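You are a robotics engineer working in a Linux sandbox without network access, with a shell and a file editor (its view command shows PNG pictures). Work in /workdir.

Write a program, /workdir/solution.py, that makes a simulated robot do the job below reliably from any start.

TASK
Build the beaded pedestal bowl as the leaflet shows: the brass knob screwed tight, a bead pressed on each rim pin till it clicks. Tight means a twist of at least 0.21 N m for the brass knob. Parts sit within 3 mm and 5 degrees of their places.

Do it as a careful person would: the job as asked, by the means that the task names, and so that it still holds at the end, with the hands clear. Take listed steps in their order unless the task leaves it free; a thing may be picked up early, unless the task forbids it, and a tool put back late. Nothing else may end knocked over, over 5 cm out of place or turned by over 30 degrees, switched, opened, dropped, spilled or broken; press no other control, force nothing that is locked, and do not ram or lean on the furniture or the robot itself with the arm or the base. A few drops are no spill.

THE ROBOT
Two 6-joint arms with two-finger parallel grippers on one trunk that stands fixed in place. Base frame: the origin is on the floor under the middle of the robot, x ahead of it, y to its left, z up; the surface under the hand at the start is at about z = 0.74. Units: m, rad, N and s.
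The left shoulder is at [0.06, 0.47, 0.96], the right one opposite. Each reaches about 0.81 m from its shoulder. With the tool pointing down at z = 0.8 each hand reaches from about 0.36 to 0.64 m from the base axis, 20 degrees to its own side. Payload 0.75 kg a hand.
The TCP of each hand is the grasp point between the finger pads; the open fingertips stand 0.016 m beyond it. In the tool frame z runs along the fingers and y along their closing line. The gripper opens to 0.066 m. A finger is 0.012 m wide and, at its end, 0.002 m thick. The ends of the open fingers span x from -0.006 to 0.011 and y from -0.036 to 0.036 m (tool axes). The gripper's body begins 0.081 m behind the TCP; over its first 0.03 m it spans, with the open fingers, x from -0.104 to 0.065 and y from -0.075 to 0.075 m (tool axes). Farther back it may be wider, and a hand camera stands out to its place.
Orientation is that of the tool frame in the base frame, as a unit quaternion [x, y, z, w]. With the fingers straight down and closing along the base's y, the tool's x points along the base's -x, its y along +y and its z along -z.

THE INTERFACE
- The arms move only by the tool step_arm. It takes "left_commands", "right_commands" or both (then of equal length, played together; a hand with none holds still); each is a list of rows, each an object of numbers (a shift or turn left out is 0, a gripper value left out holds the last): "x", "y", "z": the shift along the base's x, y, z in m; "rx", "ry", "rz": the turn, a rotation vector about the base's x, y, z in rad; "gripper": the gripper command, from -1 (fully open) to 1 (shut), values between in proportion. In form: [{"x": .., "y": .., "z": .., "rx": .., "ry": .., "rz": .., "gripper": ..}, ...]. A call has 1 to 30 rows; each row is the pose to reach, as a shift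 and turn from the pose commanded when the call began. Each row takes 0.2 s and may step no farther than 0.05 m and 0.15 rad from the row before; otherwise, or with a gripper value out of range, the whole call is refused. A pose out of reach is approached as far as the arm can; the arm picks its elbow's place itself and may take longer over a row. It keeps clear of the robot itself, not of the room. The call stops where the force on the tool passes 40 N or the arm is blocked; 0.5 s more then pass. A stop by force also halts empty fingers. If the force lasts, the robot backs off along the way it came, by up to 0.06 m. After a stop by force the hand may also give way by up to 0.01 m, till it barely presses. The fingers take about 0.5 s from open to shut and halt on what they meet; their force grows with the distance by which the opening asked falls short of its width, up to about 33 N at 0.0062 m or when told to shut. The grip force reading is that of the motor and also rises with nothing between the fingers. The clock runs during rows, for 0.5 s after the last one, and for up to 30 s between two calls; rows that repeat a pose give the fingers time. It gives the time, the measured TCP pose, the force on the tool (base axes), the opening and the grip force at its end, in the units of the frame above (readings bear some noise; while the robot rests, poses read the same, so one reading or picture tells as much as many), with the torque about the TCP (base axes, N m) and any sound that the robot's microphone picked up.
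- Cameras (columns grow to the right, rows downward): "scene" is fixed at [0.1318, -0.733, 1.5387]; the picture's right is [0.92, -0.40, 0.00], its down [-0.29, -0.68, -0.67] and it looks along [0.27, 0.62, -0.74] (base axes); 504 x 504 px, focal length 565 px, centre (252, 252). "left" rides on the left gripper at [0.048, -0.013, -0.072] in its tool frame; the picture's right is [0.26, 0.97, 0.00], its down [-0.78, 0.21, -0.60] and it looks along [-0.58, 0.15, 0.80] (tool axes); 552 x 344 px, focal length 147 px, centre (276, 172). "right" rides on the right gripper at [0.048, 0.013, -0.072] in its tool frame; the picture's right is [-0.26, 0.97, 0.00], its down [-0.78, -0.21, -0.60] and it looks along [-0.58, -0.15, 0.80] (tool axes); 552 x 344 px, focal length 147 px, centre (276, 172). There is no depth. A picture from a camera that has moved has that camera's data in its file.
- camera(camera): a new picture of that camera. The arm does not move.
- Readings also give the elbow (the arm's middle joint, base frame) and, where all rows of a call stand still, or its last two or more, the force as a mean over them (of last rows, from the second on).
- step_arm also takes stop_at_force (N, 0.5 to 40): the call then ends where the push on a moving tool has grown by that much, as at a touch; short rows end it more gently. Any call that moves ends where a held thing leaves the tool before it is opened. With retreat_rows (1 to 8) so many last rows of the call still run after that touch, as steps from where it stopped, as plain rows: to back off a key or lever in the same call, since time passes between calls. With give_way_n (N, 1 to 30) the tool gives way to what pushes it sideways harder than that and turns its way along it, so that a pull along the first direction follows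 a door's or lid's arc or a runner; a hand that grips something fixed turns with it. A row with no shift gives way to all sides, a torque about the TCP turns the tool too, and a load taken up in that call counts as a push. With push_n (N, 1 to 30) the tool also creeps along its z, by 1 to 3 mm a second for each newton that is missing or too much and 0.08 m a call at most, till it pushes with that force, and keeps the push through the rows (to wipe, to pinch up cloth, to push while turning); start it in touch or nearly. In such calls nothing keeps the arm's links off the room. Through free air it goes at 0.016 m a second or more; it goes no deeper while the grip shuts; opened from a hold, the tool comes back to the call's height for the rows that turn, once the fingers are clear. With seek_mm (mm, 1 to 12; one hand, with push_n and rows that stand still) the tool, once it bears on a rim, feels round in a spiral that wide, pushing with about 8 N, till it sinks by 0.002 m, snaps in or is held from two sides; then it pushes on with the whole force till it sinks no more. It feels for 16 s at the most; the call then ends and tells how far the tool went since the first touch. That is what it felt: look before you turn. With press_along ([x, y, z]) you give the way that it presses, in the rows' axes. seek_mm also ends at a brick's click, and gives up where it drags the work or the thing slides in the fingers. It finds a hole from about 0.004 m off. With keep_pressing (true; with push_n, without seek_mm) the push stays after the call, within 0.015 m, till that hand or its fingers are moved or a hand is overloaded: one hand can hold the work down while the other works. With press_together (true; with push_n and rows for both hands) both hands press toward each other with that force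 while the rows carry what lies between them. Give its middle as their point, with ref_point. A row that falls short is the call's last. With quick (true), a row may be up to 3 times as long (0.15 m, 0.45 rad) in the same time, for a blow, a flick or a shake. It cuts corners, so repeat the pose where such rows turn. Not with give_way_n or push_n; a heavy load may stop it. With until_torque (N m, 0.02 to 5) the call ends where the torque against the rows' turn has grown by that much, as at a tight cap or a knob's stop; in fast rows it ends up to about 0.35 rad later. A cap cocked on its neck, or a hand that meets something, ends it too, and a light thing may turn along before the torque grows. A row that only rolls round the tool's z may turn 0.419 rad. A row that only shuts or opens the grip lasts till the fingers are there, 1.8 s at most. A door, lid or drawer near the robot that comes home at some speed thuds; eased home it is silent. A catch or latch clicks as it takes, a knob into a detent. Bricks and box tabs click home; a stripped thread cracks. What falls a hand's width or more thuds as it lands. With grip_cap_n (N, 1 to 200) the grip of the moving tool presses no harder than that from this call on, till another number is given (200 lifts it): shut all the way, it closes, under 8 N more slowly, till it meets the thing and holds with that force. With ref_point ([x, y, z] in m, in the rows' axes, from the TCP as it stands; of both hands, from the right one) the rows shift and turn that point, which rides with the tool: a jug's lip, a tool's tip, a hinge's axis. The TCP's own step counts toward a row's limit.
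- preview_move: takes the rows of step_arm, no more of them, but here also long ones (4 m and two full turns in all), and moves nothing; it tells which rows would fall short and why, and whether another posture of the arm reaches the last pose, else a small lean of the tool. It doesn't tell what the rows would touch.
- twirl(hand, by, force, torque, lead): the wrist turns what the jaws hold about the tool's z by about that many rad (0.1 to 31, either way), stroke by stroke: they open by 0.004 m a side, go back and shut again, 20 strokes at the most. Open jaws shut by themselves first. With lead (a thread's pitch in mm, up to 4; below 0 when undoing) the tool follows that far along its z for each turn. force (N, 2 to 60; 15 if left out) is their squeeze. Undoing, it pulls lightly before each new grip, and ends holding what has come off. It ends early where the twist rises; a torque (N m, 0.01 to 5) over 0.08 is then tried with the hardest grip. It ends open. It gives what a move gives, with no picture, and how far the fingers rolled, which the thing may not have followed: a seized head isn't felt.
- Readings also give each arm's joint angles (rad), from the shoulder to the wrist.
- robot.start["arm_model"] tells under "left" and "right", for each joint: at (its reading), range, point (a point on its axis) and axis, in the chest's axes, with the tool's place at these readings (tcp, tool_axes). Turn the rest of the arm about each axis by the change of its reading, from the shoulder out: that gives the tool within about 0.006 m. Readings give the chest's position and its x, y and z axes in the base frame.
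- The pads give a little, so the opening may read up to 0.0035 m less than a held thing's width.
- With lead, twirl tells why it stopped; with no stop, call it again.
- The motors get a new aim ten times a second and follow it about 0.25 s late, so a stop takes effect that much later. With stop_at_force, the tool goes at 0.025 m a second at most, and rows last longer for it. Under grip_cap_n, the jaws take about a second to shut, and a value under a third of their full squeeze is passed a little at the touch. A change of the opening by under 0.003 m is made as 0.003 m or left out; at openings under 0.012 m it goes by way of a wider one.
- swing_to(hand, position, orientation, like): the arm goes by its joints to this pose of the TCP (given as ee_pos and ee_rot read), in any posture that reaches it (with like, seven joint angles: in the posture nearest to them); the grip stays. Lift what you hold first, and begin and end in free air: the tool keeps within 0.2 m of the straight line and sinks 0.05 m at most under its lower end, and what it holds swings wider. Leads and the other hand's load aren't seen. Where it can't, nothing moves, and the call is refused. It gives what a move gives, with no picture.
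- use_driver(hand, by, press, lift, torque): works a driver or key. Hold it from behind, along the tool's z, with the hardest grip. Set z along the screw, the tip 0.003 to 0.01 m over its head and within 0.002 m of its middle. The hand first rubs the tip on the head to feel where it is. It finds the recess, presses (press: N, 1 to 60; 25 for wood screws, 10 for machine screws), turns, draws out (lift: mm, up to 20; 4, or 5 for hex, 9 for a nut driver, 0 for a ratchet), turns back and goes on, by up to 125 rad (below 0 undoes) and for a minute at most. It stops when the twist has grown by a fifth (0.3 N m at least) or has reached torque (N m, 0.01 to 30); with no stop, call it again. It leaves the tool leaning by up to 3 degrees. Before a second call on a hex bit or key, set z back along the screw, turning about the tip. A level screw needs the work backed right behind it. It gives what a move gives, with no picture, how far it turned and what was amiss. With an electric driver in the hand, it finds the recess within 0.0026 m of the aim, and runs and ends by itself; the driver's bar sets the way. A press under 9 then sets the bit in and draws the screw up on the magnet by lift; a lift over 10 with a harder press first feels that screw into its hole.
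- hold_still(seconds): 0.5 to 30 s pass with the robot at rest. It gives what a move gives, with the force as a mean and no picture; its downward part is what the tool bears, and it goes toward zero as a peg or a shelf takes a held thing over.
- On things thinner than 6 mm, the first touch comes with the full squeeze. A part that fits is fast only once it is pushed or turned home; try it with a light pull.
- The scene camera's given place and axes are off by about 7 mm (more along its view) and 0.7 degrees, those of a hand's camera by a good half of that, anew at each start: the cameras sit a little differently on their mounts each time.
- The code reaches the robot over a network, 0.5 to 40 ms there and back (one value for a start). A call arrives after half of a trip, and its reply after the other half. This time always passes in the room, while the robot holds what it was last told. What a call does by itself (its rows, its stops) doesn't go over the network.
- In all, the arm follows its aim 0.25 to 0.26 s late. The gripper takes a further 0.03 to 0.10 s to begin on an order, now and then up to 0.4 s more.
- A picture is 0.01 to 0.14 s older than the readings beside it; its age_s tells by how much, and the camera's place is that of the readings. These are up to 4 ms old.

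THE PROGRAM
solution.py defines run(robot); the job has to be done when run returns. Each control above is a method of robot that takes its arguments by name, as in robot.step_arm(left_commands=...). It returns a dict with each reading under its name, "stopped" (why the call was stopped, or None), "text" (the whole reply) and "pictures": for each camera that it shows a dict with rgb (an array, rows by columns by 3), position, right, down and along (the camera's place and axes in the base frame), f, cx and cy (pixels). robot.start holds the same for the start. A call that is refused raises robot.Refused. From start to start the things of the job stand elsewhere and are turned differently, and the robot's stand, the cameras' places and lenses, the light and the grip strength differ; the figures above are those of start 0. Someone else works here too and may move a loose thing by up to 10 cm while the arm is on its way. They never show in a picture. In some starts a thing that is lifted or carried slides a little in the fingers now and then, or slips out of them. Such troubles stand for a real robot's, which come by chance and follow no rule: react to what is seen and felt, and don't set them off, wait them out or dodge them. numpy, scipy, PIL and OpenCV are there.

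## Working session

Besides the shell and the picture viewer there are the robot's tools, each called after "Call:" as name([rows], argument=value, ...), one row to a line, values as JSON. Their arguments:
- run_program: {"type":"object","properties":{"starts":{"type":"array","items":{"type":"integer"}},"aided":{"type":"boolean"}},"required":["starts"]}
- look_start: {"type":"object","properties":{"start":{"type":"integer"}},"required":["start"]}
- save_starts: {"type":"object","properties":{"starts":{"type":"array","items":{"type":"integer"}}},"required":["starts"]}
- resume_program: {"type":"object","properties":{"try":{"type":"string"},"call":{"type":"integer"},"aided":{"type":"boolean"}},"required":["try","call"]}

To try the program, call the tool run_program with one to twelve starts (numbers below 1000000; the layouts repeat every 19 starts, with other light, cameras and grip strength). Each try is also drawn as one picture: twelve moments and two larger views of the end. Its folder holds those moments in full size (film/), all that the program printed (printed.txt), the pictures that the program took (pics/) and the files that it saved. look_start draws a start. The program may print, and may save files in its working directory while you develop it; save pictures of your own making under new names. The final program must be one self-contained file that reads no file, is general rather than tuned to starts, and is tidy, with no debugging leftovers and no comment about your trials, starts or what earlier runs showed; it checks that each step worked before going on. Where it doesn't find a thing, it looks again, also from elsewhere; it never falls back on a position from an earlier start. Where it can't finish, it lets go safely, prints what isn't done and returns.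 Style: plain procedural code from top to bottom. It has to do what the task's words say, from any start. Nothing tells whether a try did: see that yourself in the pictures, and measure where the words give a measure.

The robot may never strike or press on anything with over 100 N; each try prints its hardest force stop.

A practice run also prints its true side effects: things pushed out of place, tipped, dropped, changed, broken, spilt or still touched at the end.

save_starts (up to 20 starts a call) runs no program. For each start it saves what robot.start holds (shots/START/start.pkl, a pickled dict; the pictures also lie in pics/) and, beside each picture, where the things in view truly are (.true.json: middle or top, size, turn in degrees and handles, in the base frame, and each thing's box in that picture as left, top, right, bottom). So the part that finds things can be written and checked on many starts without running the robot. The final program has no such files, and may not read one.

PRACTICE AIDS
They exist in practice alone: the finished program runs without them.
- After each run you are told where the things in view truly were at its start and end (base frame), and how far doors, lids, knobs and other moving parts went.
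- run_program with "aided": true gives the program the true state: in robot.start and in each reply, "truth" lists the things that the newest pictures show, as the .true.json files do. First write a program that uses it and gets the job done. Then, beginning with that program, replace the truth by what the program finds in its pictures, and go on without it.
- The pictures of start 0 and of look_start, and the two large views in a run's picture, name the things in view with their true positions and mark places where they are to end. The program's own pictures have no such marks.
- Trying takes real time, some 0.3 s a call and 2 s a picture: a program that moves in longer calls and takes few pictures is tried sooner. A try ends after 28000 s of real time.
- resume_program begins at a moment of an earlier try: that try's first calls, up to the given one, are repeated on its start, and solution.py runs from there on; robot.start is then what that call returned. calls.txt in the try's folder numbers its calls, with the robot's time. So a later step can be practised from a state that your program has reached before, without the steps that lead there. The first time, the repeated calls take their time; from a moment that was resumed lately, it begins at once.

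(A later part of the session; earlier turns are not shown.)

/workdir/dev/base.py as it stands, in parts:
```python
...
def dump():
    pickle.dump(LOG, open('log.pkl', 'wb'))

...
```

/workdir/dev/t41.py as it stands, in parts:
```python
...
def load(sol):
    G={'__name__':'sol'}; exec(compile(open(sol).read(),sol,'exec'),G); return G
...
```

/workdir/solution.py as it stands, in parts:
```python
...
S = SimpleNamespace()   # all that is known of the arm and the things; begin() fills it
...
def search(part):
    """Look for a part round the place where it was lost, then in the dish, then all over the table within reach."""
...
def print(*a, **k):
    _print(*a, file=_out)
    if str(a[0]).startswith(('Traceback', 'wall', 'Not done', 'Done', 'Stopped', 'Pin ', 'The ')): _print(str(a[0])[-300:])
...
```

Call:
run_program(starts=[406,400,402,403,405,407])

```text
start 406: the program ran to its end; ended at 1646 s after 965 calls; force stops 0; side effects: none; picture: runs/045_start406/film.png
truly, at the start (base frame, m): marble plinth middle [0.456, -0.136, 0.801], turned -90.0 degrees; flared foot middle [0.321, -0.012, 0.772], turned -90.0 degrees; wooden collar middle [0.306, -0.107, 0.759], turned -90.0 degrees; fluted dish middle [0.455, 0.119, 0.781], turned -90.0 degrees; brass knob middle [0.307, -0.187, 0.756], turned -90.0 degrees; rim bead middle [0.317, -0.277, 0.766], turned -90.0 degrees; rim bead middle [0.317, -0.329, 0.766], turned -90.0 degrees; rim bead middle [0.317, -0.381, 0.766], turned -90.0 degrees; rim bead middle [0.318, -0.433, 0.766], turned -90.0 degrees; rim bead middle [0.387, -0.276, 0.766], turned -90.0 degrees; rim bead middle [0.387, -0.328, 0.766], turned -90.0 degrees; rim bead middle [0.387, -0.38, 0.766], turned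 -90.0 degrees; rim bead middle [0.388, -0.432, 0.766], turned -90.0 degrees; rim bead middle [0.457, -0.276, 0.766], turned -90.0 degrees; rim bead middle [0.457, -0.328, 0.766], turned -90.0 degrees; rim bead middle [0.457, -0.38, 0.766], turned -90.0 degrees
truly, at the end (base frame, m): marble plinth middle [0.461, -0.145, 0.801], turned -94.0 degrees; flared foot middle [0.461, -0.145, 0.79], turned -94.0 degrees; wooden collar middle [0.461, -0.145, 0.829], turned -93.0 degrees; fluted dish middle [0.461, -0.145, 0.877], turned -93.0 degrees; brass knob middle [0.461, -0.145, 0.856], turned -68.0 degrees; rim bead middle [0.395, -0.101, 0.909], turned -132.0 degrees; rim bead middle [0.504, -0.079, 0.909], turned 138.0 degrees; rim bead middle [0.483, -0.219, 0.909], turned -105.0 degrees; rim bead middle [0.539, -0.15, 0.909], turned -168.0 degrees; rim bead middle [0.386, -0.276, 0.766], turned -90.0 degrees; rim bead middle [0.425, -0.074, 0.909], turned -179.0 degrees; rim bead middle [0.456, -0.224, 0.909], turned -115.0 degrees; rim bead middle [0.465, -0.066, 0.909], turned -137.0 degrees; rim bead middle [0.456, -0.276, 0.766], turned -90.0 degrees; rim bead middle [0.457, -0.328, 0.766], turned -90.0 degrees; rim bead middle [0.531, -0.109, 0.909], turned -103.0 degrees
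Not done: bead 8, bead 9, bead 11, bead 12
wall 2668 cpu 151

start 400: the program ran to its end; ended at 2684 s after 1539 calls; force stops 6, the hardest at 57 N; side effects: none; picture: runs/045_start400/film.png
truly, at the start (base frame, m): marble plinth middle [0.453, -0.147, 0.801], turned -90.0 degrees; flared foot middle [0.318, -0.022, 0.772], turned -90.0 degrees; wooden collar middle [0.303, -0.117, 0.759], turned -90.0 degrees; fluted dish middle [0.453, 0.108, 0.781], turned -90.0 degrees; brass knob middle [0.303, -0.197, 0.756], turned -90.0 degrees; rim bead middle [0.313, -0.287, 0.766], turned -90.0 degrees; rim bead middle [0.313, -0.339, 0.766], turned -90.0 degrees; rim bead middle [0.313, -0.391, 0.766], turned -90.0 degrees; rim bead middle [0.313, -0.443, 0.766], turned -90.0 degrees; rim bead middle [0.383, -0.287, 0.766], turned -90.0 degrees; rim bead middle [0.383, -0.339, 0.766], turned -90.0 degrees; rim bead middle [0.383, -0.391, 0.766], turned -90.0 degrees; rim bead middle [0.383, -0.443, 0.766], turned -90.0 degrees; rim bead middle [0.453, -0.287, 0.766], turned -90.0 degrees; rim bead middle [0.453, -0.339, 0.766], turned -90.0 degrees; rim bead middle [0.453, -0.391, 0.766], turned -90.0 degrees
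truly, at the end (base frame, m): marble plinth middle [0.439, -0.139, 0.801], turned -100.0 degrees; flared foot middle [0.439, -0.14, 0.79], turned -99.0 degrees; wooden collar middle [0.439, -0.139, 0.829], turned -101.0 degrees; fluted dish middle [0.44, -0.14, 0.877], turned -103.0 degrees; brass knob middle [0.439, -0.139, 0.856], turned -73.0 degrees; rim bead middle [0.313, -0.286, 0.766], turned -90.0 degrees; rim bead middle [0.424, 0.416, 0.751], turned 107.0 degrees; rim bead middle [0.421, -0.217, 0.909], turned -94.0 degrees; rim bead middle [0.516, -0.158, 0.909], turned 147.0 degrees; rim bead middle [0.383, -0.286, 0.766], turned -90.0 degrees; rim bead middle [0.417, -0.064, 0.909], turned 178.0 degrees; rim bead middle [0.515, -0.117, 0.909], turned -122.0 degrees; rim bead middle [0.458, -0.063, 0.909], turned -152.0 degrees; rim bead middle [0.453, -0.286, 0.766], turned -90.0 degrees; rim bead middle [0.382, -0.086, 0.909], turned 56.0 degrees; rim bead middle [0.494, -0.082, 0.909], turned 175.0 degrees
Not done: bead 8, bead 9, bead 11, bead 12
wall 4191 cpu 260

start 402: the program ran to its end; ended at 2569 s after 1502 calls; force stops 7, the hardest at 52 N; side effects: none; picture: runs/045_start402/film.png
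truly, at the start (base frame, m): marble plinth middle [0.449, -0.132, 0.801], turned -88.0 degrees; flared foot middle [0.31, -0.011, 0.772], turned -88.0 degrees; wooden collar middle [0.298, -0.106, 0.759], turned -88.0 degrees; fluted dish middle [0.441, 0.123, 0.781], turned -88.0 degrees; brass knob middle [0.3, -0.186, 0.756], turned -88.0 degrees; rim bead middle [0.313, -0.276, 0.766], turned -88.0 degrees; rim bead middle [0.314, -0.328, 0.766], turned -88.0 degrees; rim bead middle [0.316, -0.38, 0.766], turned -88.0 degrees; rim bead middle [0.317, -0.432, 0.766], turned -88.0 degrees; rim bead middle [0.383, -0.274, 0.766], turned -88.0 degrees; rim bead middle [0.384, -0.326, 0.766], turned -88.0 degrees; rim bead middle [0.386, -0.378, 0.766], turned -88.0 degrees; rim bead middle [0.387, -0.43, 0.766], turned -88.0 degrees; rim bead middle [0.453, -0.272, 0.766], turned -88.0 degrees; rim bead middle [0.454, -0.324, 0.766], turned -88.0 degrees; rim bead middle [0.456, -0.376, 0.766], turned -88.0 degrees
truly, at the end (base frame, m): marble plinth middle [0.467, -0.136, 0.801], turned -109.0 degrees; flared foot middle [0.467, -0.136, 0.79], turned -109.0 degrees; wooden collar middle [0.468, -0.135, 0.829], turned -102.0 degrees; fluted dish middle [0.467, -0.135, 0.877], turned -97.0 degrees; brass knob middle [0.467, -0.136, 0.856], turned -65.0 degrees; rim bead middle [0.436, -0.063, 0.909], turned 127.0 degrees; rim bead middle [0.54, -0.104, 0.909], turned -150.0 degrees; rim bead middle [0.389, -0.126, 0.909], turned -76.0 degrees; rim bead middle [0.546, -0.145, 0.909], turned 122.0 degrees; rim bead middle [0.383, -0.274, 0.766], turned -88.0 degrees; rim bead middle [0.404, -0.088, 0.909], turned 57.0 degrees; rim bead middle [0.458, -0.214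, 0.909], turned -84.0 degrees; rim bead middle [0.817, -0.26, 0.751], turned -5.0 degrees; rim bead middle [0.453, -0.272, 0.766], turned -88.0 degrees; rim bead middle [0.455, -0.324, 0.766], turned -88.0 degrees; rim bead middle [0.514, -0.072, 0.909], turned -90.0 degrees
Not done: bead 8, bead 9, bead 11, bead 12
wall 4262 cpu 235

start 403: the program ran to its end; ended at 1806 s after 1101 calls; force stops 1, the hardest at 40 N; side effects: none; picture: runs/045_start403/film.png
truly, at the start (base frame, m): marble plinth middle [0.453, -0.16, 0.801], turned -89.0 degrees; flared foot middle [0.316, -0.037, 0.772], turned -89.0 degrees; wooden collar middle [0.303, -0.132, 0.759], turned -89.0 degrees; fluted dish middle [0.449, 0.095, 0.781], turned -89.0 degrees; brass knob middle [0.304, -0.212, 0.756], turned -89.0 degrees; rim bead middle [0.315, -0.302, 0.766], turned -89.0 degrees; rim bead middle [0.316, -0.354, 0.766], turned -89.0 degrees; rim bead middle [0.317, -0.406, 0.766], turned -89.0 degrees; rim bead middle [0.318, -0.458, 0.766], turned -89.0 degrees; rim bead middle [0.385, -0.301, 0.766], turned -89.0 degrees; rim bead middle [0.386, -0.353, 0.766], turned -89.0 degrees; rim bead middle [0.387, -0.405, 0.766], turned -89.0 degrees; rim bead middle [0.388, -0.457, 0.766], turned -89.0 degrees; rim bead middle [0.455, -0.3, 0.766], turned -89.0 degrees; rim bead middle [0.456, -0.352, 0.766], turned -89.0 degrees; rim bead middle [0.457, -0.404, 0.766], turned -89.0 degrees
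truly, at the end (base frame, m): marble plinth middle [0.447, -0.163, 0.801], turned -79.0 degrees; flared foot middle [0.447, -0.163, 0.79], turned -79.0 degrees; wooden collar middle [0.447, -0.163, 0.829], turned -82.0 degrees; fluted dish middle [0.447, -0.163, 0.877], turned -81.0 degrees; brass knob middle [0.447, -0.163, 0.856], turned -55.0 degrees; rim bead middle [0.316, -0.303, 0.766], turned -89.0 degrees; rim bead middle [0.397, -0.102, 0.909], turned 167.0 degrees; rim bead middle [0.459, -0.241, 0.909], turned -85.0 degrees; rim bead middle [0.525, -0.151, 0.909], turned -151.0 degrees; rim bead middle [0.386, -0.301, 0.766], turned -89.0 degrees; rim bead middle [0.373, -0.135, 0.909], turned -127.0 degrees; rim bead middle [0.508, -0.114, 0.909], turned -112.0 degrees; rim bead middle [0.435, -0.085, 0.909], turned -12.0 degrees; rim bead middle [0.456, -0.3, 0.766], turned -89.0 degrees; rim bead middle [0.456, -0.352, 0.766], turned -89.0 degrees; rim bead middle [0.476, -0.09, 0.909], turned -159.0 degrees
Not done: bead 8, bead 9, bead 11, bead 12
wall 3036 cpu 163

start 405: the program ran to its end; ended at 2217 s after 1350 calls; force stops 2, the hardest at 41 N; side effects: pb bead6 on the floor; picture: runs/045_start405/film.png
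truly, at the start (base frame, m): marble plinth middle [0.453, -0.147, 0.801], turned -90.0 degrees; flared foot middle [0.318, -0.022, 0.772], turned -90.0 degrees; wooden collar middle [0.303, -0.117, 0.759], turned -90.0 degrees; fluted dish middle [0.453, 0.108, 0.781], turned -90.0 degrees; brass knob middle [0.303, -0.197, 0.756], turned -90.0 degrees; rim bead middle [0.313, -0.287, 0.766], turned -90.0 degrees; rim bead middle [0.313, -0.339, 0.766], turned -90.0 degrees; rim bead middle [0.313, -0.391, 0.766], turned -90.0 degrees; rim bead middle [0.313, -0.443, 0.766], turned -90.0 degrees; rim bead middle [0.383, -0.287, 0.766], turned -90.0 degrees; rim bead middle [0.383, -0.339, 0.766], turned -90.0 degrees; rim bead middle [0.383, -0.391, 0.766], turned -90.0 degrees; rim bead middle [0.383, -0.443, 0.766], turned -90.0 degrees; rim bead middle [0.453, -0.287, 0.766], turned -90.0 degrees; rim bead middle [0.453, -0.339, 0.766], turned -90.0 degrees; rim bead middle [0.453, -0.391, 0.766], turned -90.0 degrees
truly, at the end (base frame, m): marble plinth middle [0.43, -0.157, 0.801], turned -56.0 degrees; flared foot middle [0.43, -0.157, 0.79], turned -56.0 degrees; wooden collar middle [0.43, -0.157, 0.829], turned -55.0 degrees; fluted dish middle [0.431, -0.158, 0.877], turned -55.0 degrees; brass knob middle [0.43, -0.157, 0.856], turned -28.0 degrees; rim bead middle [0.43, 0.485, 0.751], turned -114.0 degrees; rim bead middle [0.359, -0.124, 0.909], turned -165.0 degrees; rim bead middle [0.476, -0.222, 0.909], turned 121.0 degrees; rim bead middle [0.495, -0.112, 0.909], turned 21.0 degrees; rim bead middle [0.383, -0.287, 0.766], turned -90.0 degrees; rim bead middle [0.901, 0.365, 0.011], turned -145.0 degrees; rim bead middle [0.464, -0.086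, 0.909], turned -70.0 degrees; rim bead middle [0.385, -0.093, 0.909], turned -165.0 degrees; rim bead middle [0.453, -0.287, 0.766], turned -90.0 degrees; rim bead middle [0.453, -0.339, 0.766], turned -90.0 degrees; rim bead middle [0.424, -0.079, 0.909], turned -142.0 degrees
The bead slipped out of the fingers.
Pin 6: the arm was stopped on its way.
Pin 6: the bead did not click.
Not done: bead 6, bead 8, bead 9, bead 11, bead 12
wall 4480 cpu 183

start 407: the program ran to its end; ended at 1972 s after 1244 calls; force stops 2, the hardest at 55 N; side effects: none; picture: runs/045_start407/film.png
truly, at the start (base frame, m): marble plinth middle [0.444, -0.169, 0.801], turned -87.0 degrees; flared foot middle [0.303, -0.051, 0.772], turned -87.0 degrees; wooden collar middle [0.293, -0.146, 0.759], turned -87.0 degrees; fluted dish middle [0.432, 0.086, 0.781], turned -87.0 degrees; brass knob middle [0.296, -0.226, 0.756], turned -87.0 degrees; rim bead middle [0.311, -0.316, 0.766], turned -87.0 degrees; rim bead middle [0.313, -0.367, 0.766], turned -87.0 degrees; rim bead middle [0.316, -0.419, 0.766], turned -87.0 degrees; rim bead middle [0.318, -0.471, 0.766], turned -87.0 degrees; rim bead middle [0.381, -0.312, 0.766], turned -87.0 degrees; rim bead middle [0.383, -0.364, 0.766], turned -87.0 degrees; rim bead middle [0.386, -0.416, 0.766], turned -87.0 degrees; rim bead middle [0.388, -0.468, 0.766], turned -87.0 degrees; rim bead middle [0.451, -0.309, 0.766], turned -87.0 degrees; rim bead middle [0.453, -0.361, 0.766], turned -87.0 degrees; rim bead middle [0.456, -0.413, 0.766], turned -87.0 degrees
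truly, at the end (base frame, m): marble plinth middle [0.45, -0.172, 0.801], turned -89.0 degrees; flared foot middle [0.45, -0.172, 0.79], turned -89.0 degrees; wooden collar middle [0.45, -0.173, 0.829], turned -89.0 degrees; fluted dish middle [0.45, -0.173, 0.877], turned -88.0 degrees; brass knob middle [0.45, -0.172, 0.856], turned -75.0 degrees; rim bead middle [0.487, -0.103, 0.909], turned 138.0 degrees; rim bead middle [0.408, -0.106, 0.909], turned 168.0 degrees; rim bead middle [0.453, -0.252, 0.909], turned -88.0 degrees; rim bead middle [0.529, -0.17, 0.909], turned -110.0 degrees; rim bead middle [0.381, -0.312, 0.766], turned -87.0 degrees; rim bead middle [0.38, -0.137, 0.909], turned 78.0 degrees; rim bead middle [0.517, -0.131, 0.909], turned -19.0 degrees; rim bead middle [0.447, -0.094, 0.909], turned -105.0 degrees; rim bead middle [0.451, -0.308, 0.766], turned -87.0 degrees; rim bead middle [0.454, -0.36, 0.766], turned -87.0 degrees; rim bead middle [0.937, -0.538, 0.751], turned 146.0 degrees
Pin 3: the arm cannot get there.
Not done: bead 8, bead 9, bead 11, bead 12
wall 3719 cpu 148
```

```bash
cd /workdir && cp dev/final044.txt solution.py && sed -n '/CHECKPOINT knob/,$p' runs/045_start403/trace.txt | grep -v "^see_stack\|^confirm\|^places_round\|^plan_grip" | cut -c1-150 | head -190
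```

```text
CHECKPOINT knob call 228
settle miss [ 0.3 -0.1  1.3] step [ 4.6  1.4 -2.5] tcp [ -85.2 -300.1   29.6] w 36.7 F [2.3, -0.9, -4.4]  #242
see_held True held [-0.1 -0.1 20.9] tilt [-0.5  1.4] last sw -0.03 out 0.89 ring 1.00 pins nan n 80 #245
plan_pin pin 0 lean [18. -5.] yaw -103 #245
see_held True held [-0.1 -0.2 21.1] tilt [-0.6 -0.5] last sw 0.18 out 0.92 ring 1.00 pins nan n 82 #248
see_held True held [-0.1 -0.3 21.1] tilt [ 0.8 -0.2] last sw 0.17 out 0.86 ring 1.00 pins nan n 78 #250
see_held True held [-0.2 -0.4 21.2] tilt [0.2 0.1] last sw 0.14 out 0.89 ring 1.00 pins nan n 80 #252
INJ miss 3.9 mm at 64
settle miss [ 0.2 -0.   5.1] step [ 9.1  0.7 -0.8] tcp [122.6   0.6 191.8] w 20.3 F [0.4, 1.1, 2.0]  #255
see_held True held [ 1.7 -0.3 18.5] tilt [1.3 0.5] last sw -0.42 out 0.93 ring 0.00 pins nan n 67 #258
thread_on False hole [ 0.3  6.2 -8.7] tcp [122.7   6.  174.9] w 20.3 F [-3.4, -1.2, 6.1]  #258
see_held True held [ 4.7 -0.2 18.9] tilt [ -4.  -16.7] last sw -0.62 out 0.86 ring 0.06 pins nan n 63 #260
see_held True held [ 1.9 -0.2 18.4] tilt [ 0.8 -0.5] last sw 0.58 out 0.93 ring 0.00 pins nan n 67 #263
see_held True held [ 4.4 -0.3 19.7] tilt [ -3.6 -16.2] last sw 0.55 out 0.92 ring 0.06 pins nan n 67 #265
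see_held True held [ 7.5 -0.3 18.9] tilt [ -4.6 -16.7] last sw 0.52 out 0.93 ring 0.06 pins nan n 68 #267
settle miss [0.2 0.4 8.1] step [14.4 -1.2 -0.8] tcp [120.8  -8.4 193.6] w 20.3 F [-10.3, -7.1, -2.3]  #270
see_held True held [ 5.9 -0.2 13.1] tilt [ -1.  -14.6] last sw -0.20 out 0.92 ring nan pins nan n 61 #273
thread_on False hole [  1.6  -4.5 -12. ] tcp [123.  -11.4 167.8] w 20.1 F [0.8, -0.2, 8.1]  #273
see_held True held [ 5.6 -0.4 14. ] tilt [-4.9 -4. ] last sw -0.03 out 0.45 ring nan pins nan n 30 #275
see_held True held [ 2.8 -0.3 14. ] tilt [ -2.5 -17.4] last sw 0.60 out 0.96 ring 0.00 pins nan n 64 #278
see_held True held [-0.6 -0.5 14.2] tilt [ 2.8 16.2] last sw 0.45 out 0.96 ring 0.00 pins nan n 68 #280
see_held True held [-3.6 -0.6 12.5] tilt [ 6.  19.1] last sw 0.61 out 0.90 ring 0.00 pins nan n 65 #282
settle miss [-0.1 -0.4 -0.2] step [-0.1  1.5 -1.2] tcp [127.6   2.5 179.3] w 19.9 F [-0.1, 0.9, -1.5]  #285
thread_on False hole [-0.1  0.7 -4.6] tcp [127.7   3.6 174.9] w 19.9 F [-1.1, -0.7, 8.1]  #287
see_held True held [-4.1 -0.7 12.1] tilt [0.7 3.5] last sw 0.20 out 0.96 ring 1.00 pins nan n 85 #289
see_held True held [-4.1 -0.7 12. ] tilt [ 6.3 21.1] last sw 0.29 out 1.00 ring 1.00 pins nan n 88 #292
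see_held True held [-4.2 -0.7 12.2] tilt [-0.2  0.3] last sw 0.21 out 0.96 ring 1.00 pins nan n 85 #294
see_held True held [-4.4 -0.7 12.3] tilt [0.2 0.3] last sw 0.28 out 0.97 ring 1.00 pins nan n 86 #296
settle miss [0.3 0.  1.5] step [ 2.5 -0.2  0.8] tcp [127.4  -0.  180.1] w 19.6 F [0.6, -0.6, 2.5]  #298
see_held True held [-3.7 -1.1  9.8] tilt [ 2.7 -3.9] last sw -0.51 out 0.89 ring 0.25 pins nan n 68 #300
thread_on True hole [-1.3 -0.6 -7.8] tcp [126.7   0.3 168.5] w 18.1 F [1.9, 0.2, 2.7]  #300
let_go tcp [126.7   0.3 166.1] w 36.2 F [-1.5, -1.2, 1.5]  #301
settle miss [0.7 0.5 9. ] step [15.6 -0.3  1.5] tcp [126.7   0.5 198.1] w 0.0 F [-1.6, -1.4, 0.4]  #306
   !! None snap tcp [126.7   0.3 187.6] w 0.0 F [6.6, 2.9, 12.3]  #309
press_bead pin 0 t 522 #310
CHECKPOINT bead0 call 310
settle miss [0.7 0.3 0.5] step [ 1.5 -2.5  1.6] tcp [ -14.8 -299.4   28.8] w 36.0 F [1.7, -0.2, -3.8]  #317
see_held True held [ 0.  -0.1 20. ] tilt [-0.2  2. ] last sw -0.02 out 0.88 ring 1.00 pins nan n 79 #320
plan_pin pin 3 lean [19.  4.] yaw -73 #320
see_held True held [-0.1 -0.2 20.2] tilt [-0.4  0. ] last sw 0.52 out 0.81 ring 0.12 pins nan n 60 #323
see_held True held [-0.3 -0.2 20.3] tilt [ 0.6 -0. ] last sw 0.11 out 0.86 ring 1.00 pins nan n 78 #325
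see_held True held [-0.3 -0.3 20.3] tilt [0.2 0.4] last sw 0.09 out 0.86 ring 1.00 pins nan n 78 #327
INJ miss 3.8 mm at 100
settle miss [-0.   0.1  1.7] step [ 3.1 -0.2 -0.6] tcp [ 42.5  73.5 187.4] w 20.3 F [0.5, 0.2, 1.0]  #330
see_held True held [ 3.5 -0.3 19.7] tilt [  6.2 -16.1] last sw -0.47 out 0.93 ring 0.00 pins nan n 67 #333
thread_on False hole [-3.3  9.  -9.8] tcp [ 40.7  79.2 174.1] w 20.3 F [2.7, 5.1, 5.4]  #333
see_held True held [ 7.3 -0.1 17.7] tilt [  5.2 -15.7] last sw 0.15 out 0.31 ring 0.56 pins nan n 31 #335
see_held True held [ 9.5 -0.3 17.8] tilt [ 13.4 -41.4] last sw 0.48 out 0.87 ring 0.12 pins nan n 61 #338
see_held True held [ 7.  -0.2 18.3] tilt [-7.6 13.8] last sw -0.15 out 0.46 ring nan pins nan n 31 #340
see_held True held [ 6.8 -0.3 19. ] tilt [0.2 0.6] last sw -0.24 out 0.36 ring 0.12 pins nan n 28 #342
settle miss [0.4 0.3 4.4] step [8.  0.5 0.5] tcp [ 42.   73.8 190.9] w 20.3 F [8.0, 8.9, 1.8]  #349
thread_on False hole [ 2.4  1.4 -2.6] tcp [ 43.9  75.  184. ] w 20.4 F [4.6, 5.1, 17.1]  #351
see_held True held [ 6.  -0.3 16.3] tilt [ 0.5 -0.3] last sw 0.02 out 0.24 ring 0.31 pins nan n 21 #353
see_held True held [ 8.9 -0.3 14.6] tilt [ 13.8 -41.5] last sw 0.60 out 0.88 ring 0.12 pins nan n 62 #356
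see_held True held [ 8.9 -0.3 14.6] tilt [-0.6 -1.8] last sw -0.18 out 0.38 ring nan pins nan n 25 #358
see_held True held [ 8.8 -0.4 14.6] tilt [-0.4 -1.5] last sw -0.46 out 0.55 ring nan pins nan n 37 #360
settle miss [-1.3 -1.   6.2] step [10.9  0.1 -9.6] tcp [ 39.8  72.6 189.7] w 18.1 F [-1.2, -4.1, 0.9]  #367
see_held True held [ 1.9 -0.2  5.1] tilt [-6.1 17.4] last sw 0.13 out 0.80 ring nan pins nan n 44 #369
thread_on False hole [ 0.  -9.5 -1.1] tcp [ 41.4  65.6 170.7] w 16.8 F [1.6, 0.3, 6.6]  #369
see_held True held [-1.  -0.3  5.6] tilt [-4.1 17.4] last sw 0.22 out 0.37 ring nan pins nan n 25 #371
see_held True held [-4.  -0.2  4.9] tilt [-0.5  1.1] last sw 0.58 out 0.94 ring 0.00 pins nan n 65 #374
see_held True held [-7.  -0.1  3.5] tilt [-7.1 16.9] last sw 0.58 out 0.90 ring 0.00 pins nan n 65 #376
see_held True held [-7.2 -0.1  3.8] tilt [-0.6 -0. ] last sw 0.08 out 0.89 ring 1.00 pins nan n 80 #378
settle miss [ 0.4 -0.1  2.4] step [4.8 1.8 0.5] tcp [ 41.4  79.8 176.4] w 16.6 F [0.2, -0.6, 0.6]  #381
see_held True held [-7.7 -0.2 -0.1] tilt [-3.3 16.5] last sw -0.48 out 0.90 ring 0.06 pins nan n 66 #383
thread_on True hole [-1.4  0.  -5.6] tcp [ 39.1  82.7 165.8] w 16.6 F [-4.0, -1.1, 5.2]  #383
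let_go tcp [ 38.9  82.7 165.8] w 36.4 F [0.7, 1.2, 0.5]  #384
settle miss [ 0.7  0.3 11.2] step [20.3  1.3  0.6] tcp [ 38.3  77.3 200.5] w 0.0 F [-1.9, -2.2, 0.8]  #390
   !! None thud tcp [ 32.7  71.6 168.3] w 0.0 F [-0.6, 1.1, 15.9]  #398
press_bead pin 3 t 646 #399
fit_any_way 3 views centre [ 58.9 147.4  10.9] axis [0.5  0.1  0.86] sw -0.08 out 0.97 ring 1.00 pins nan n 213 #422
search [('bead', array([ 58.9, 147.4,  10.9]), array([0.5 , 0.1 , 0.86]))] #422
settle miss [ 0.3 -0.1  0.7] step [ 0.9  1.7 -0.6] tcp [ 52.2 149.8  18.8] w 36.0 F [-6.9, -9.1, 2.6]  #428
see_held True held [-6.   2.2 15.9] tilt [30.1  5.9] last sw -0.32 out 0.92 ring 1.00 pins nan n 82 #431
plan_rest tcp [ 122. -274.   19.] lean [-31.  11.] tilt 27 #431
let_go tcp [ 120.1 -273.8   16.3] w 36.4 F [2.5, 0.4, 2.0]  #437
fit_any_way 3 views centre [ 115.5 -280.8   11.1] axis [-0.08 -0.52  0.85] sw -0.04 out 1.00 ring 1.00 pins nan n 218 #457
search [('bead', array([ 115.5, -280.8,   11.1]), array([-0.08, -0.52,  0.85]))] #457
settle miss [-0.7  0.1 -1.3] step [-2.8 -0.5 -0.7] tcp [ 114.2 -284.2   19.3] w 36.0 F [2.2, -0.1, -2.5]  #464
see_held True held [ 8.3 -0.1 16.9] tilt [ -4.  -31.7] last sw -0.06 out 0.93 ring 0.88 pins nan n 80 #467
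plan_rest tcp [ 121. -166.   19.] lean [30. 12.] tilt 2 #467
let_go tcp [ 124.9 -165.9   19.2] w 36.4 F [-1.1, 1.0, 2.3]  #474
fit_any_way 3 views centre [ 124.2 -163.8    9.8] axis [0.02 0.03 1.  ] sw -0.02 out 0.99 ring 0.96 pins nan n 260 #492
search [('bead', array([ 124.2, -163.8,   10. ]), array([0., 0., 1.]))] #492
settle miss [ 0.1 -0.  -0.8] step [-1.7 -0.6  2.1] tcp [ 121.4 -168.9   17.5] w 36.0 F [-1.6, -1.0, 1.8]  #499
see_held True held [-0.6 -0.3 18.5] tilt [1.1 1.1] last sw -0.02 out 0.92 ring 1.00 pins nan n 82 #502
plan_pin pin 3 lean [19. -5.] yaw -103 #502
see_held True held [-0.7 -0.3 18.6] tilt [0.3 0.4] last sw 0.19 out 0.90 ring 1.00 pins nan n 81 #505
see_held True held [-0.8 -0.4 18.6] tilt [0.3 0.1] last sw 0.16 out 0.94 ring 1.00 pins nan n 84 #507
see_held True held [-0.8 -0.5 18.6] tilt [ 0.6 -0.1] last sw 0.15 out 0.96 ring 1.00 pins nan n 85 #509
settle miss [-0.   0.1  1.6] step [ 3.  -0.2 -0.6] tcp [ 40.8  70.1 185.9] w 20.1 F [-1.6, -2.7, -0.6]  #514
see_held True held [-1.3 -0.7 18.3] tilt [3.8 3.5] last sw 0.15 out 1.00 ring 1.00 pins nan n 88 #517
thread_on True hole [ -0.9  -0.2 -13.7] tcp [ 40.6  70.7 170.6] w 20.3 F [-6.8, -6.0, 4.7]  #517
let_go tcp [ 40.7  70.6 170.6] w 36.2 F [3.2, 1.9, 1.1]  #518
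settle miss [-0.2  0.   9.4] step [17.2 -0.6 -3.1] tcp [ 38.   76.6 198.7] w 0.0 F [1.5, 1.3, 1.5]  #524
   !! None snap tcp [ 37.8  76.5 188.6] w 0.0 F [-1.7, -1.1, 22.3]  #530
press_bead pin 3 t 905 #531
CHECKPOINT bead3 call 531
settle miss [ 0.  -0.  -0.8] step [-1.6  0.   1.6] tcp [  54.5 -299.7   27.5] w 36.0 F [4.9, -0.2, -3.5]  #539
see_held True held [-0.2 -0.1 19. ] tilt [-0.7  0.9] last sw 0.00 out 0.89 ring 0.94 pins nan n 79 #542
plan_pin pin 6 lean [13. 13.] yaw -43 #542
see_held True held [-1.7 -0.5 21.9] tilt [ 0.  -1.4] last sw 0.44 out 0.83 ring 0.12 pins nan n 62 #545
see_held True held [-1.6 -0.4 21.8] tilt [0.8 0. ] last sw 0.49 out 0.93 ring 1.00 pins nan n 83 #547
see_held True held [-1.4 -0.4 21.6] tilt [ 0.1 -0.3] last sw 0.44 out 0.93 ring 1.00 pins nan n 83 #549
INJ miss 2.5 mm at 221
settle miss [0.4 0.4 5.4] step [12.4 -0.8 -0.1] tcp [-27.6 -14.4 192.9] w 20.3 F [-1.7, -1.7, -0.5]  #551
see_held True held [-1.7 -0.2 15.3] tilt [-8.9 13.6] last sw -0.19 out 0.89 ring 0.12 pins nan n 66 #554
thread_on False hole [-0.5  2.9 -3.8] tcp [-29.7 -10.5 177.7] w 20.3 F [-3.2, -0.9, 10.9]  #554
see_held True held [-4.3  0.  13.9] tilt [-15.6  10.5] last sw -0.80 out 0.92 ring 0.00 pins nan n 66 #556
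see_held True held [-4.5  0.2 14. ] tilt [-25.4  20.5] last sw 0.10 out 0.86 ring 1.00 pins nan n 78 #559
see_held True held [-5.1  0.  14.1] tilt [0.5 0.4] last sw -0.55 out 0.53 ring 0.00 pins nan n 38 #561
see_held True held [-5.2 -0.2 14.3] tilt [0.3 0.5] last sw -0.04 out 0.82 ring 0.69 pins nan n 70 #563
settle miss [-0.2 -0.2 -0.2] step [-0.6  0.5 -0.8] tcp [-24.3 -15.6 178.9] w 20.4 F [-5.1, -2.7, 1.2]  #564
see_held True held [-5.5 -0.2 14.6] tilt [1.1 1.4] last sw 0.06 out 0.88 ring 1.00 pins nan n 79 #566
thread_on True hole [-1.1 -0.1 -9.5] tcp [-24.9 -15.4 170. ] w 20.3 F [-1.4, -1.0, 2.3]  #566
let_go tcp [-24.8 -15.4 169.7] w 36.3 F [-0.6, -0.6, 2.2]  #567
settle miss [ 0.8  0.8 13.9] step [31.6 -0.2  1. ] tcp [-31.9  -6.9 203.3] w 0.0 F [0.3, -0.2, 2.5]  #571
   !! None snap tcp [-32.9  -7.8 188.3] w 0.0 F [2.0, 1.8, 27.3]  #577
press_bead pin 6 t 970 #578
CHECKPOINT bead6 call 578
settle miss [-0.1  0.2  0.5] step [ 1.4 -0.6 -2.2] tcp [ -85.9 -247.9   28.8] w 36.0 F [1.5, -0.7, 2.5]  #583
see_held True held [-0.7 -0.  19.9] tilt [-1.1 -0.4] last sw -0.07 out 0.88 ring 0.88 pins nan n 77 #586
plan_pin pin 9 lean [13. 13.] yaw -46 #586
see_held True held [-1.2 -0.1 20.6] tilt [-0.5  0.1] last sw 0.51 out 0.79 ring 0.12 pins nan n 59 #589
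see_held True held [-1.4 -0.1 20.6] tilt [0.  1.1] last sw 0.19 out 0.85 ring 1.00 pins nan n 77 #591
see_held True held [-1.5 -0.  20.6] tilt [ 0.1 -0.1] last sw 0.25 out 0.82 ring 1.00 pins nan n 75 #593
INJ miss 3.7 mm at 347
settle miss [ 0.  -0.  -0.6] step [-1.2  0.2  0.3] tcp [ 62.6 -86.4 185.9] w 20.3 F [-0.6, -0.7, -0.1]  #595
see_held True held [-3.3  0.  15.5] tilt [-11.3  13.3] last sw -0.39 out 0.88 ring 0.00 pins nan n 63 #598
thread_on False hole [ 5.4 -7.3 -7.2] tcp [ 65.9 -91.2 175. ] w 20.3 F [4.1, -0.6, 6.7]  #598
see_held True held [-3.8 -0.2 16.8] tilt [-0.7 -0.5] last sw -0.70 out 0.89 ring 0.00 pins nan n 64 #600
see_held True held [-1.  -0.  17.3] tilt [-0.7  0.1] last sw 0.64 out 0.78 ring 0.00 pins nan n 56 #603
see_held True held [ 2.3  0.  17.6] tilt [ 12.3 -12.6] last sw 0.56 out 0.86 ring 0.00 pins nan n 62 #605
see_held True held [-1.  -0.1 17.8] tilt [-12.4  12.1] last sw 0.33 out 0.93 ring 0.12 pins nan n 69 #607
settle miss [ 0.5 -0.   7.1] step [15.3  1.2 -0.7] tcp [ 53.5 -80.9 191.4] w 20.3 F [2.9, 1.5, -1.2]  #610
see_held True held [ 3.1  0.  15.5] tilt [4.  0.8] last sw -0.03 out 0.43 ring 0.12 pins nan n 33 #613
thread_on False hole [ -8.    9.7 -11.6] tcp [ 48.4 -74.1 170.1] w 20.3 F [-2.2, 1.8, 3.1]  #613
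see_held True held [ 5.6 -0.3 16.3] tilt [ 12.2 -11.3] last sw 0.07 out 0.34 ring 0.00 pins nan n 24 #615
see_held True held [ 5.3 -0.5 16.1] tilt [ 23.9 -20.8] last sw 0.23 out 0.82 ring 0.62 pins nan n 69 #618
see_held True held [ 5.4 -0.9 16. ] tilt [0.8 1.4] last sw -0.07 out 0.99 ring 0.75 pins nan n 82 #620
see_held True held [ 5.4 -1.1 16. ] tilt [1.3 0.9] last sw -0.03 out 0.88 ring 0.75 pins nan n 75 #622
settle miss [ 0.5 -0.   4. ] step [8.4 1.7 0.2] tcp [ 54.9 -83.9 187.4] w 20.3 F [0.1, 0.2, 2.2]  #622
see_held True held [ 5.7 -1.2 16. ] tilt [3.6 1.3] last sw 0.09 out 0.97 ring 0.75 pins nan n 82 #624
thread_on True hole [ -0.5   0.2 -10.2] tcp [ 54.4 -83.7 173.2] w 20.3 F [-1.8, -0.7, 4.0]  #624
let_go tcp [ 54.8 -83.6 173. ] w 36.2 F [-1.1, -0.9, -0.7]  #625
settle miss [ 0.4 -0.   7.4] step [15.9  1.  -0.7] tcp [ 55.3 -85.3 196.9] w 0.0 F [-6.4, -3.1, -1.7]  #630
   !! None snap tcp [ 55.9 -85.5 188.1] w 0.0 F [1.2, -0.9, 21.1]  #635
press_bead pin 9 t 1041 #636
CHECKPOINT bead9 call 636
settle miss [ 0.3 -0.3  0.2] step [0.8 1.9 1.4] tcp [ -18.4 -249.7   28.5] w 36.0 F [4.1, -0.9, -3.7]  #642
see_held True held [-1.4 -0.9 23.4] tilt [ 0.1 -0.2] last sw 0.14 out 0.82 ring 0.50 pins nan n 67 #645
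plan_pin pin 1 lean [16. -7.] yaw -109 #645
see_held True held [-1.7 -1.  22.9] tilt [ 0.5 -0.1] last sw 0.36 out 0.83 ring 1.00 pins nan n 76 #648
see_held True held [-1.6 -0.8 22.5] tilt [ 0.1 -0.2] last sw 0.55 out 0.89 ring 1.00 pins nan n 80 #650
see_held True held [-1.4 -0.8 22.2] tilt [0.9 0.9] last sw 0.53 out 0.88 ring 1.00 pins nan n 79 #652
INJ miss 2.4 mm at 3
settle miss [ 0.5  0.7 -3.6] step [-6.7 -1.9  5.3] tcp [113.4  35.7 184.4] w 20.3 F [3.7, 3.1, 5.5]  #659
see_held True held [-2.4 -0.8 17.5] tilt [ 6.1 13.4] last sw -0.40 out 0.97 ring 0.06 pins nan n 71 #662
thread_on False hole [ 1.7  0.5 -1.8] tcp [115.7  37.7 182.1] w 20.6 F [-6.2, -2.8, 8.9]  #662
see_held True held [-2.5 -1.1 17.2] tilt [2.1 2.2] last sw 0.04 out 0.94 ring 0.81 pins nan n 81 #664
see_held True held [-2.3 -1.3 17.3] tilt [ 9.9 13.1] last sw 0.04 out 0.96 ring 1.00 pins nan n 85 #667
see_held True held [-2.4 -1.3 17.3] tilt [0.6 0.6] last sw 0.03 out 0.97 ring 0.88 pins nan n 84 #669
see_held True held [-2.6 -1.2 17.1] tilt [0.3 1.1] last sw 0.07 out 0.99 ring 1.00 pins nan n 87 #671
settle miss [ 0.1  0.4 -0.3] step [-1.1 -3.   1.6] tcp [109.5  34.  181.8] w 20.4 F [-0.7, -0.4, -0.3]  #678
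see_held True held [-2.4 -1.2 16.8] tilt [0.8 1.5] last sw 0.06 out 0.99 ring 0.88 pins nan n 85 #680
thread_on True hole [-0.4 -0.7 -8.6] tcp [109.2  33.  173.4] w 20.4 F [-1.7, -1.0, 1.6]  #680
let_go tcp [108.5  32.7 170.3] w 36.4 F [-5.9, -3.6, 0.1]  #681
settle miss [ 0.2 -0.   9.2] step [16.   0.5 -1.8] tcp [111.9  36.1 198.3] w 0.0 F [-2.0, -2.3, -0.9]  #686
   !! None snap tcp [111.   35.3 189.3] w 0.0 F [1.2, 0.5, 12.1]  #689
press_bead pin 1 t 1110 #690
CHECKPOINT bead1 call 690
settle miss [-0.2  0.1 -0.9] step [-2.3 -1.6  1.1] tcp [  49.4 -249.2   27.4] w 36.0 F [-1.7, 0.0, 2.2]  #700
see_held True held [-0.5 -0.2 18.4] tilt [1.2 1.5] last sw 0.44 out 0.79 ring 0.06 pins nan n 58 #703
plan_pin pin 2 lean [  1. -20.] yaw -171 #703
see_held True held [-0.7 -0.3 18.7] tilt [-0.2  1. ] last sw 0.02 out 0.89 ring 1.00 pins nan n 80 #707
see_held True held [-1.  -0.2 19. ] tilt [0.6 1.1] last sw 0.14 out 0.86 ring 1.00 pins nan n 78 #709
see_held True held [-1.2 -0.2 19.2] tilt [0. 0.] last sw 0.10 out 0.88 ring 1.00 pins nan n 79 #711
INJ miss 2.6 mm at 264
settle miss [0.5 0.  2.9] step [4.9 1.9 0.6] tcp [ 76.8  63.9 187.9] w 20.3 F [-1.5, -0.6, 0.2]  #715
thread_on False hole [ 3.5  1.4 -3.1] tcp [ 79.6  65.5 181.8] w 20.4 F [-2.1, -2.2, 13.4]  #717
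see_held True held [-0.9 -0.7 17. ] tilt [ 2.1 -3.5] last sw -0.48 out 0.89 ring 0.06 pins nan n 65 #719
see_held True held [-0.7 -1.1 16.9] tilt [ 3.2 -3.6] last sw 0.08 out 0.90 ring 0.94 pins nan n 80 #722
see_held True held [-1.  -1.2 16.8] tilt [ 1.4 -0.7] last sw 0.09 out 0.88 ring 1.00 pins nan n 79 #724
see_held True held [-1.1 -1.4 17. ] tilt [-0.  -0.7] last sw 0.09 out 0.92 ring 1.00 pins nan n 82 #726
settle miss [0.2 0.2 2.1] step [ 3.7 -0.1  0.4] tcp [ 76.3  66.9 184.7] w 20.4 F [2.7, 2.2, 2.0]  #730
see_held True held [-1.2 -1.4 16.6] tilt [2.6 0.9] last sw 0.10 out 0.90 ring 1.00 pins nan n 81 #732
thread_on True hole [ -0.5  -0.4 -10.2] tcp [ 76.1  66.6 172.1] w 20.4 F [-2.5, -2.6, 0.7]  #732
let_go tcp [ 75.9  66.5 171.9] w 36.4 F [0.5, 0.6, 1.0]  #733
settle miss [-0.1 -0.1 11.7] step [20.8  0.2 -3.5] tcp [ 77.1  67.1 200.7] w 0.0 F [2.1, 2.3, 2.0]  #738
   !! None snap tcp [ 76.9  66.3 187.9] w 0.0 F [-5.5, -4.1, 16.6]  #743
```

View /workdir/runs/045_start405/film.png

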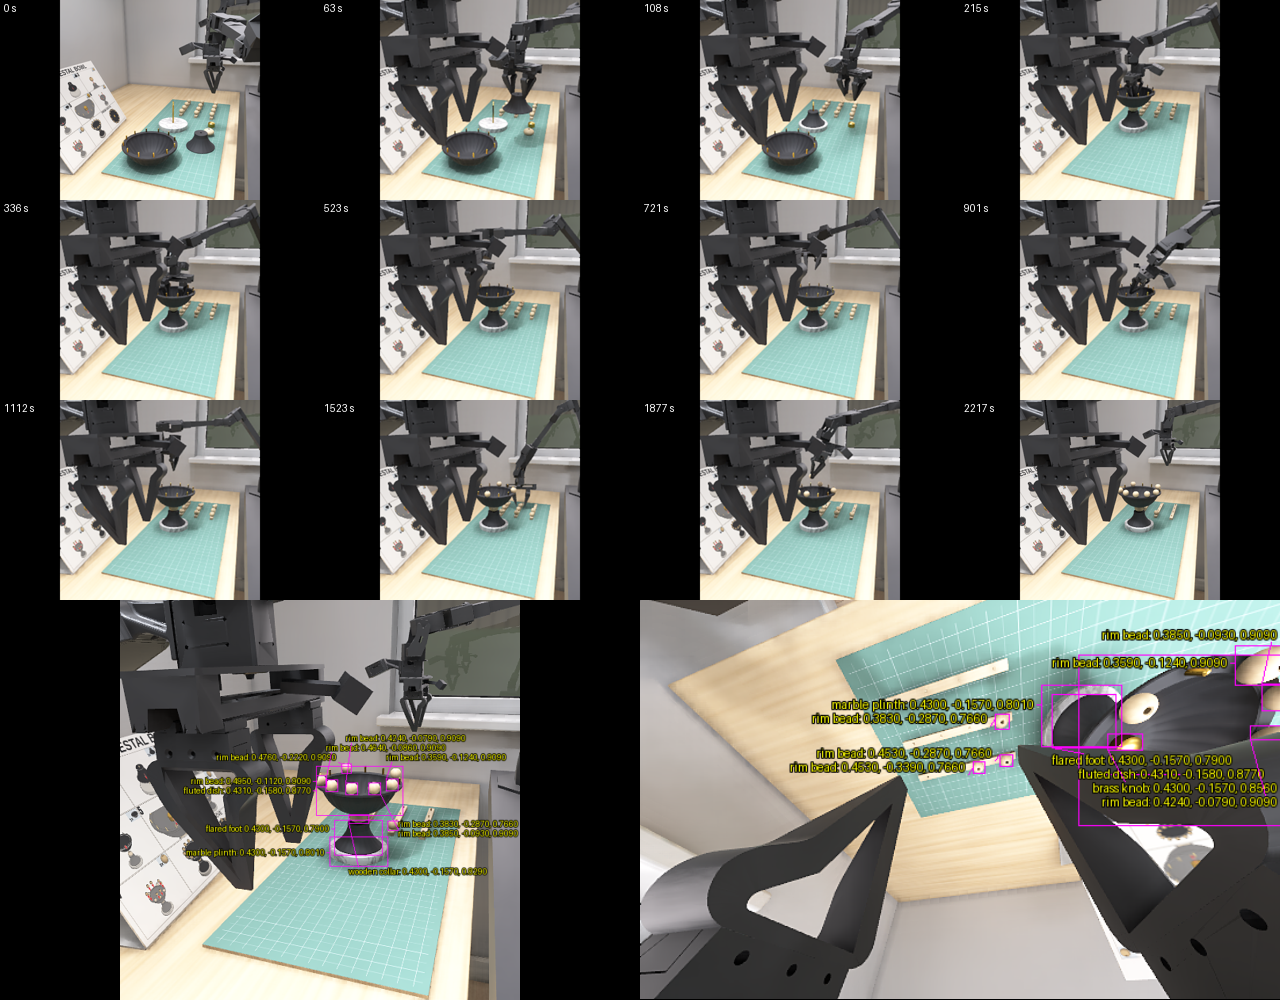

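```bash
cd /workdir && mkdir -p dev/bd && cat > dev/t44.py <<'E'
"""replay a run with its own build; collect the see_held inputs for beads (cropped)"""
import sys,os,pickle,numpy as np
from types import SimpleNamespace
run=sys.argv[1]; src=open('/workdir/runs/%s/solution.py'%run).read()
L=pickle.load(open('/workdir/runs/%s/log.pkl'%run,'rb'))
d='/tmp/rp_'+run; os.makedirs(d,exist_ok=True); os.chdir(d)
class End(BaseException): pass
class Fake:
    class Refused(Exception): pass
    start=L[0]['reply']; i=0
    def __getattr__(s,name):
        def f(**kw):
            s.i+=1
            if s.i>=len(L) or L[s.i]['call']!=name: print('end at',s.i,name); raise End
            if 'refused' in L[s.i]: raise Fake.Refused(L[s.i]['refused'])
            return L[s.i]['reply']
        return f
G={'__name__':'sol'}; exec(compile(src,'sol','exec'),G); S=G['S']; F=Fake(); rec=[]
old=G['see_held']; ids={}
def see(view,*a,**k):
    before=S.held; old(view,*a,**k)
    if S.carried.part.name=='bead':
        v=SimpleNamespace(rgb=view.rgb[70:230,190:360].copy(),f=view.f,cx=view.cx-190,cy=view.cy-70,c=view.c,R=view.R,tool=view.tool,width=view.width)
        rec.append(dict(run=run,i=F.i,view=v,before=before,after=S.held,p=S.p,R=S.R,pushed=bool(k.get('pushed')),caller=sys._getframe(1).f_code.co_name))
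G['see_held']=see
G['_pickle']=SimpleNamespace(dump=lambda *a:None)
try: G['run'](F)
except End: pass
pickle.dump(rec,open('/workdir/dev/bd/%s.pkl'%run,'wb')); print(run,len(rec),F.i,len(L))
E
(for r in 045_start400 045_start403 045_start406 043_start304; do python dev/t44.py $r; done > /tmp/a.txt 2>&1 &); (for r in 045_start402 045_start405 045_start407 043_start205; do python dev/t44.py $r; done > /tmp/b.txt 2>&1 &)
python - <<'E'
import glob,re
rows=[]
for f in sorted(glob.glob('/workdir/runs/045_*/trace.txt')):
    L=open(f).read().split('\n')
    for i,l in enumerate(L):
        if l.startswith('INJ miss'):
            res=[]
            for m in L[i+1:]:
                if m.startswith('thread_on'): res.append(m.split()[1][0])
                if 'thud' in m: res.append('!thud')
                if 'passed its limit' in m: res.append('!stop')
                if m.startswith('plan_rest'): res.append('rest')
                if m.startswith('press_bead'): res.append('press')
                if m.startswith(('CHECKPOINT','INJ')): break
            rows.append((float(l.split()[2]),f[-13:-10],l.split()[-1],' '.join(res)))
for r in sorted(rows): print(*r)
E
for r in 038 041 043; do cat runs/${r}_*/trace.txt; done | awk '/CHECKPOINT knob/{b=1} /^take_stock/{b=0} b&&/^see_held/' | python -c "
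import sys,re,numpy as np
T=[];R=[]
for l in sys.stdin:
    m=re.search(r'tilt \[([^\]]*)\]',l); T.append(np.hypot(*map(float,m.group(1).split()))); R.append(float(re.search(r'ring (\S+)',l).group(1)))
T=np.array(T);print(len(T),(T>6).sum(),(T>12).sum(),np.sort(T)[-40:].round(0))"
```

```text
1.8 400 10 T !thud press T press
1.8 403 92 F F F F F F rest !stop T press rest rest rest T press
1.8 405 35 F T press
1.9 400 133 T press
1.9 402 312 T press
2.0 406 258 T press
2.0 406 26 F T press
2.0 407 213 T press
2.1 400 120 F !stop F F !stop F !stop F !stop !stop F rest rest rest T press
2.2 405 320 F F F F F F rest !stop rest T press
2.3 406 192 T press
2.4 403 3 F T press
2.4 407 26 T press
2.4 407 58 F F F F F F rest T press
2.5 400 35 T !thud press rest rest T press rest rest rest rest T press
2.5 402 87 F F F F F F rest !stop rest T !thud press T press
2.5 403 221 F T press
2.6 400 154 T press
2.6 400 352 F T press
2.6 403 264 F T press
2.6 405 299 F F F F F F rest T press
2.7 406 235 T press
2.7 406 240 T press
2.7 407 69 F F F F F F rest !stop rest T press
2.9 405 218 T press
2.9 406 353 F T press
2.9 407 353 T press
3.0 402 132 F T press
3.0 405 65 F F F F F F rest !stop T press
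3.1 400 302 T press
3.1 400 72 F F F F F F rest !stop rest T press rest rest rest T press
3.1 407 340 F F F F F F rest rest rest T press
3.4 402 56 F F T press
3.4 406 355 T press rest rest T press rest rest rest T press
3.5 402 306 F T press
3.5 402 72 F T press rest rest T press rest rest T press
3.5 403 167 T press
3.6 407 234 T press
3.7 402 95 F F F F !stop !stop F !stop !stop F rest !stop rest T press
3.7 403 347 F F T press
3.7 405 206 F T press
3.7 405 251 T press rest rest rest T press
3.8 402 205 F F F F F F rest !stop rest T press
3.8 403 100 F F F T !thud press rest rest T press
3.8 406 359 T press F F T press
3.9 403 64 F F F T press
3.9 407 265 F F F F F F rest !stop !thud
4.0 405 87 F F F !thud !thud
1775 16 16 [ 4.  4.  4.  4.  4.  4.  4.  4.  4.  4.  4.  4.  4.  4.  4.  4.  4.  5.
  5.  5.  5.  5.  5.  5. 13. 15. 16. 16. 16. 17. 17. 19. 32. 50. 50. 50.
 51. 55. 55. 57.]
```

```bash
cd /workdir && for f in runs/041_*/trace.txt runs/043_*/trace.txt; do awk '/CHECKPOINT knob/{b=1} b&&/^see_held|^thread_on/' $f | python -c "
import sys,re,numpy as np
L=sys.stdin.read().split('\n')
for i,l in enumerate(L):
    m=re.search(r'tilt \[([^\]]*)\]',l)
    if m and np.hypot(*map(float,m.group(1).split()))>6: print('$f',l[:130],'|',L[i+1][:70])"; done; sleep 420; cat /tmp/a.txt /tmp/b.txt; ls -la dev/bd
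```

```text
runs/041_start105/trace.txt see_held True held [ 2.2 -0.1 21.6] tilt [  5.4 -14. ] last sw 0.60 out 0.90 ring 0.62 pins nan n 75 #499 | see_held True held [ 1.6  0.  21.6] tilt [-0.2  3.1] last sw 0.20 out 
runs/041_start109/trace.txt see_held True held [-3.8 -0.1 18.2] tilt [ 1.9 17.1] last sw 0.72 out 0.90 ring 0.00 pins nan n 65 #478 | see_held True held [-3.8 -0.2 18.1] tilt [0.8 0.4] last sw 0.22 out 0.
runs/043_start209/trace.txt see_held True held [-3.4 -0.5 17.4] tilt [-0.1 15.8] last sw 0.67 out 0.89 ring 0.00 pins nan n 64 #283 | thread_on True hole [-0.2 -1.3 -6.3] tcp [ 52.8  75.2 177.8] w 20.4 F 
runs/043_start209/trace.txt see_held True held [-1.  -1.7 16.8] tilt [9.1 9.1] last sw 0.71 out 0.97 ring 0.25 pins nan n 74 #617 | thread_on True hole [-1.1 -1.  -9.4] tcp [112.2 -49.5 173.8] w 20.4 F 
runs/043_start300/trace.txt see_held True held [-2.7  0.1 17.9] tilt [16.2  1.5] last sw -0.16 out 0.85 ring 0.31 pins nan n 66 #444 | thread_on True hole [-0.9  0.6 -5.8] tcp [ 91.8  65.7 178.6] w 20.3 F 
Not done: bead 8, bead 9, bead 11, bead 12
wall 221 cpu 216
045_start400 129 1539 1540
Not done: bead 8, bead 9, bead 11, bead 12
wall 142 cpu 145
045_start403 135 1101 1102
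Not done: bead 8, bead 9, bead 11, bead 12
wall 199 cpu 196
045_start402 167 1502 1503
The bead slipped out of the fingers.
Pin 6: the arm was stopped on its way.
Pin 6: the bead did not click.
Not done: bead 6, bead 8, bead 9, bead 11, bead 12
wall 163 cpu 161
045_start405 165 1350 1351
total 47888
drwxr-xr-x  2 agent agent     4096 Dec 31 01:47 .
drwxr-xr-x 10 agent agent     4096 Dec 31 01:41 ..
-rw-r--r--  1 agent agent 10612137 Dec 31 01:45 045_start400.pkl
-rw-r--r--  1 agent agent 13736158 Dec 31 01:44 045_start402.pkl
-rw-r--r--  1 agent agent 11103987 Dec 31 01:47 045_start403.pkl
-rw-r--r--  1 agent agent 13571067 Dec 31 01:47 045_start405.pkl
```

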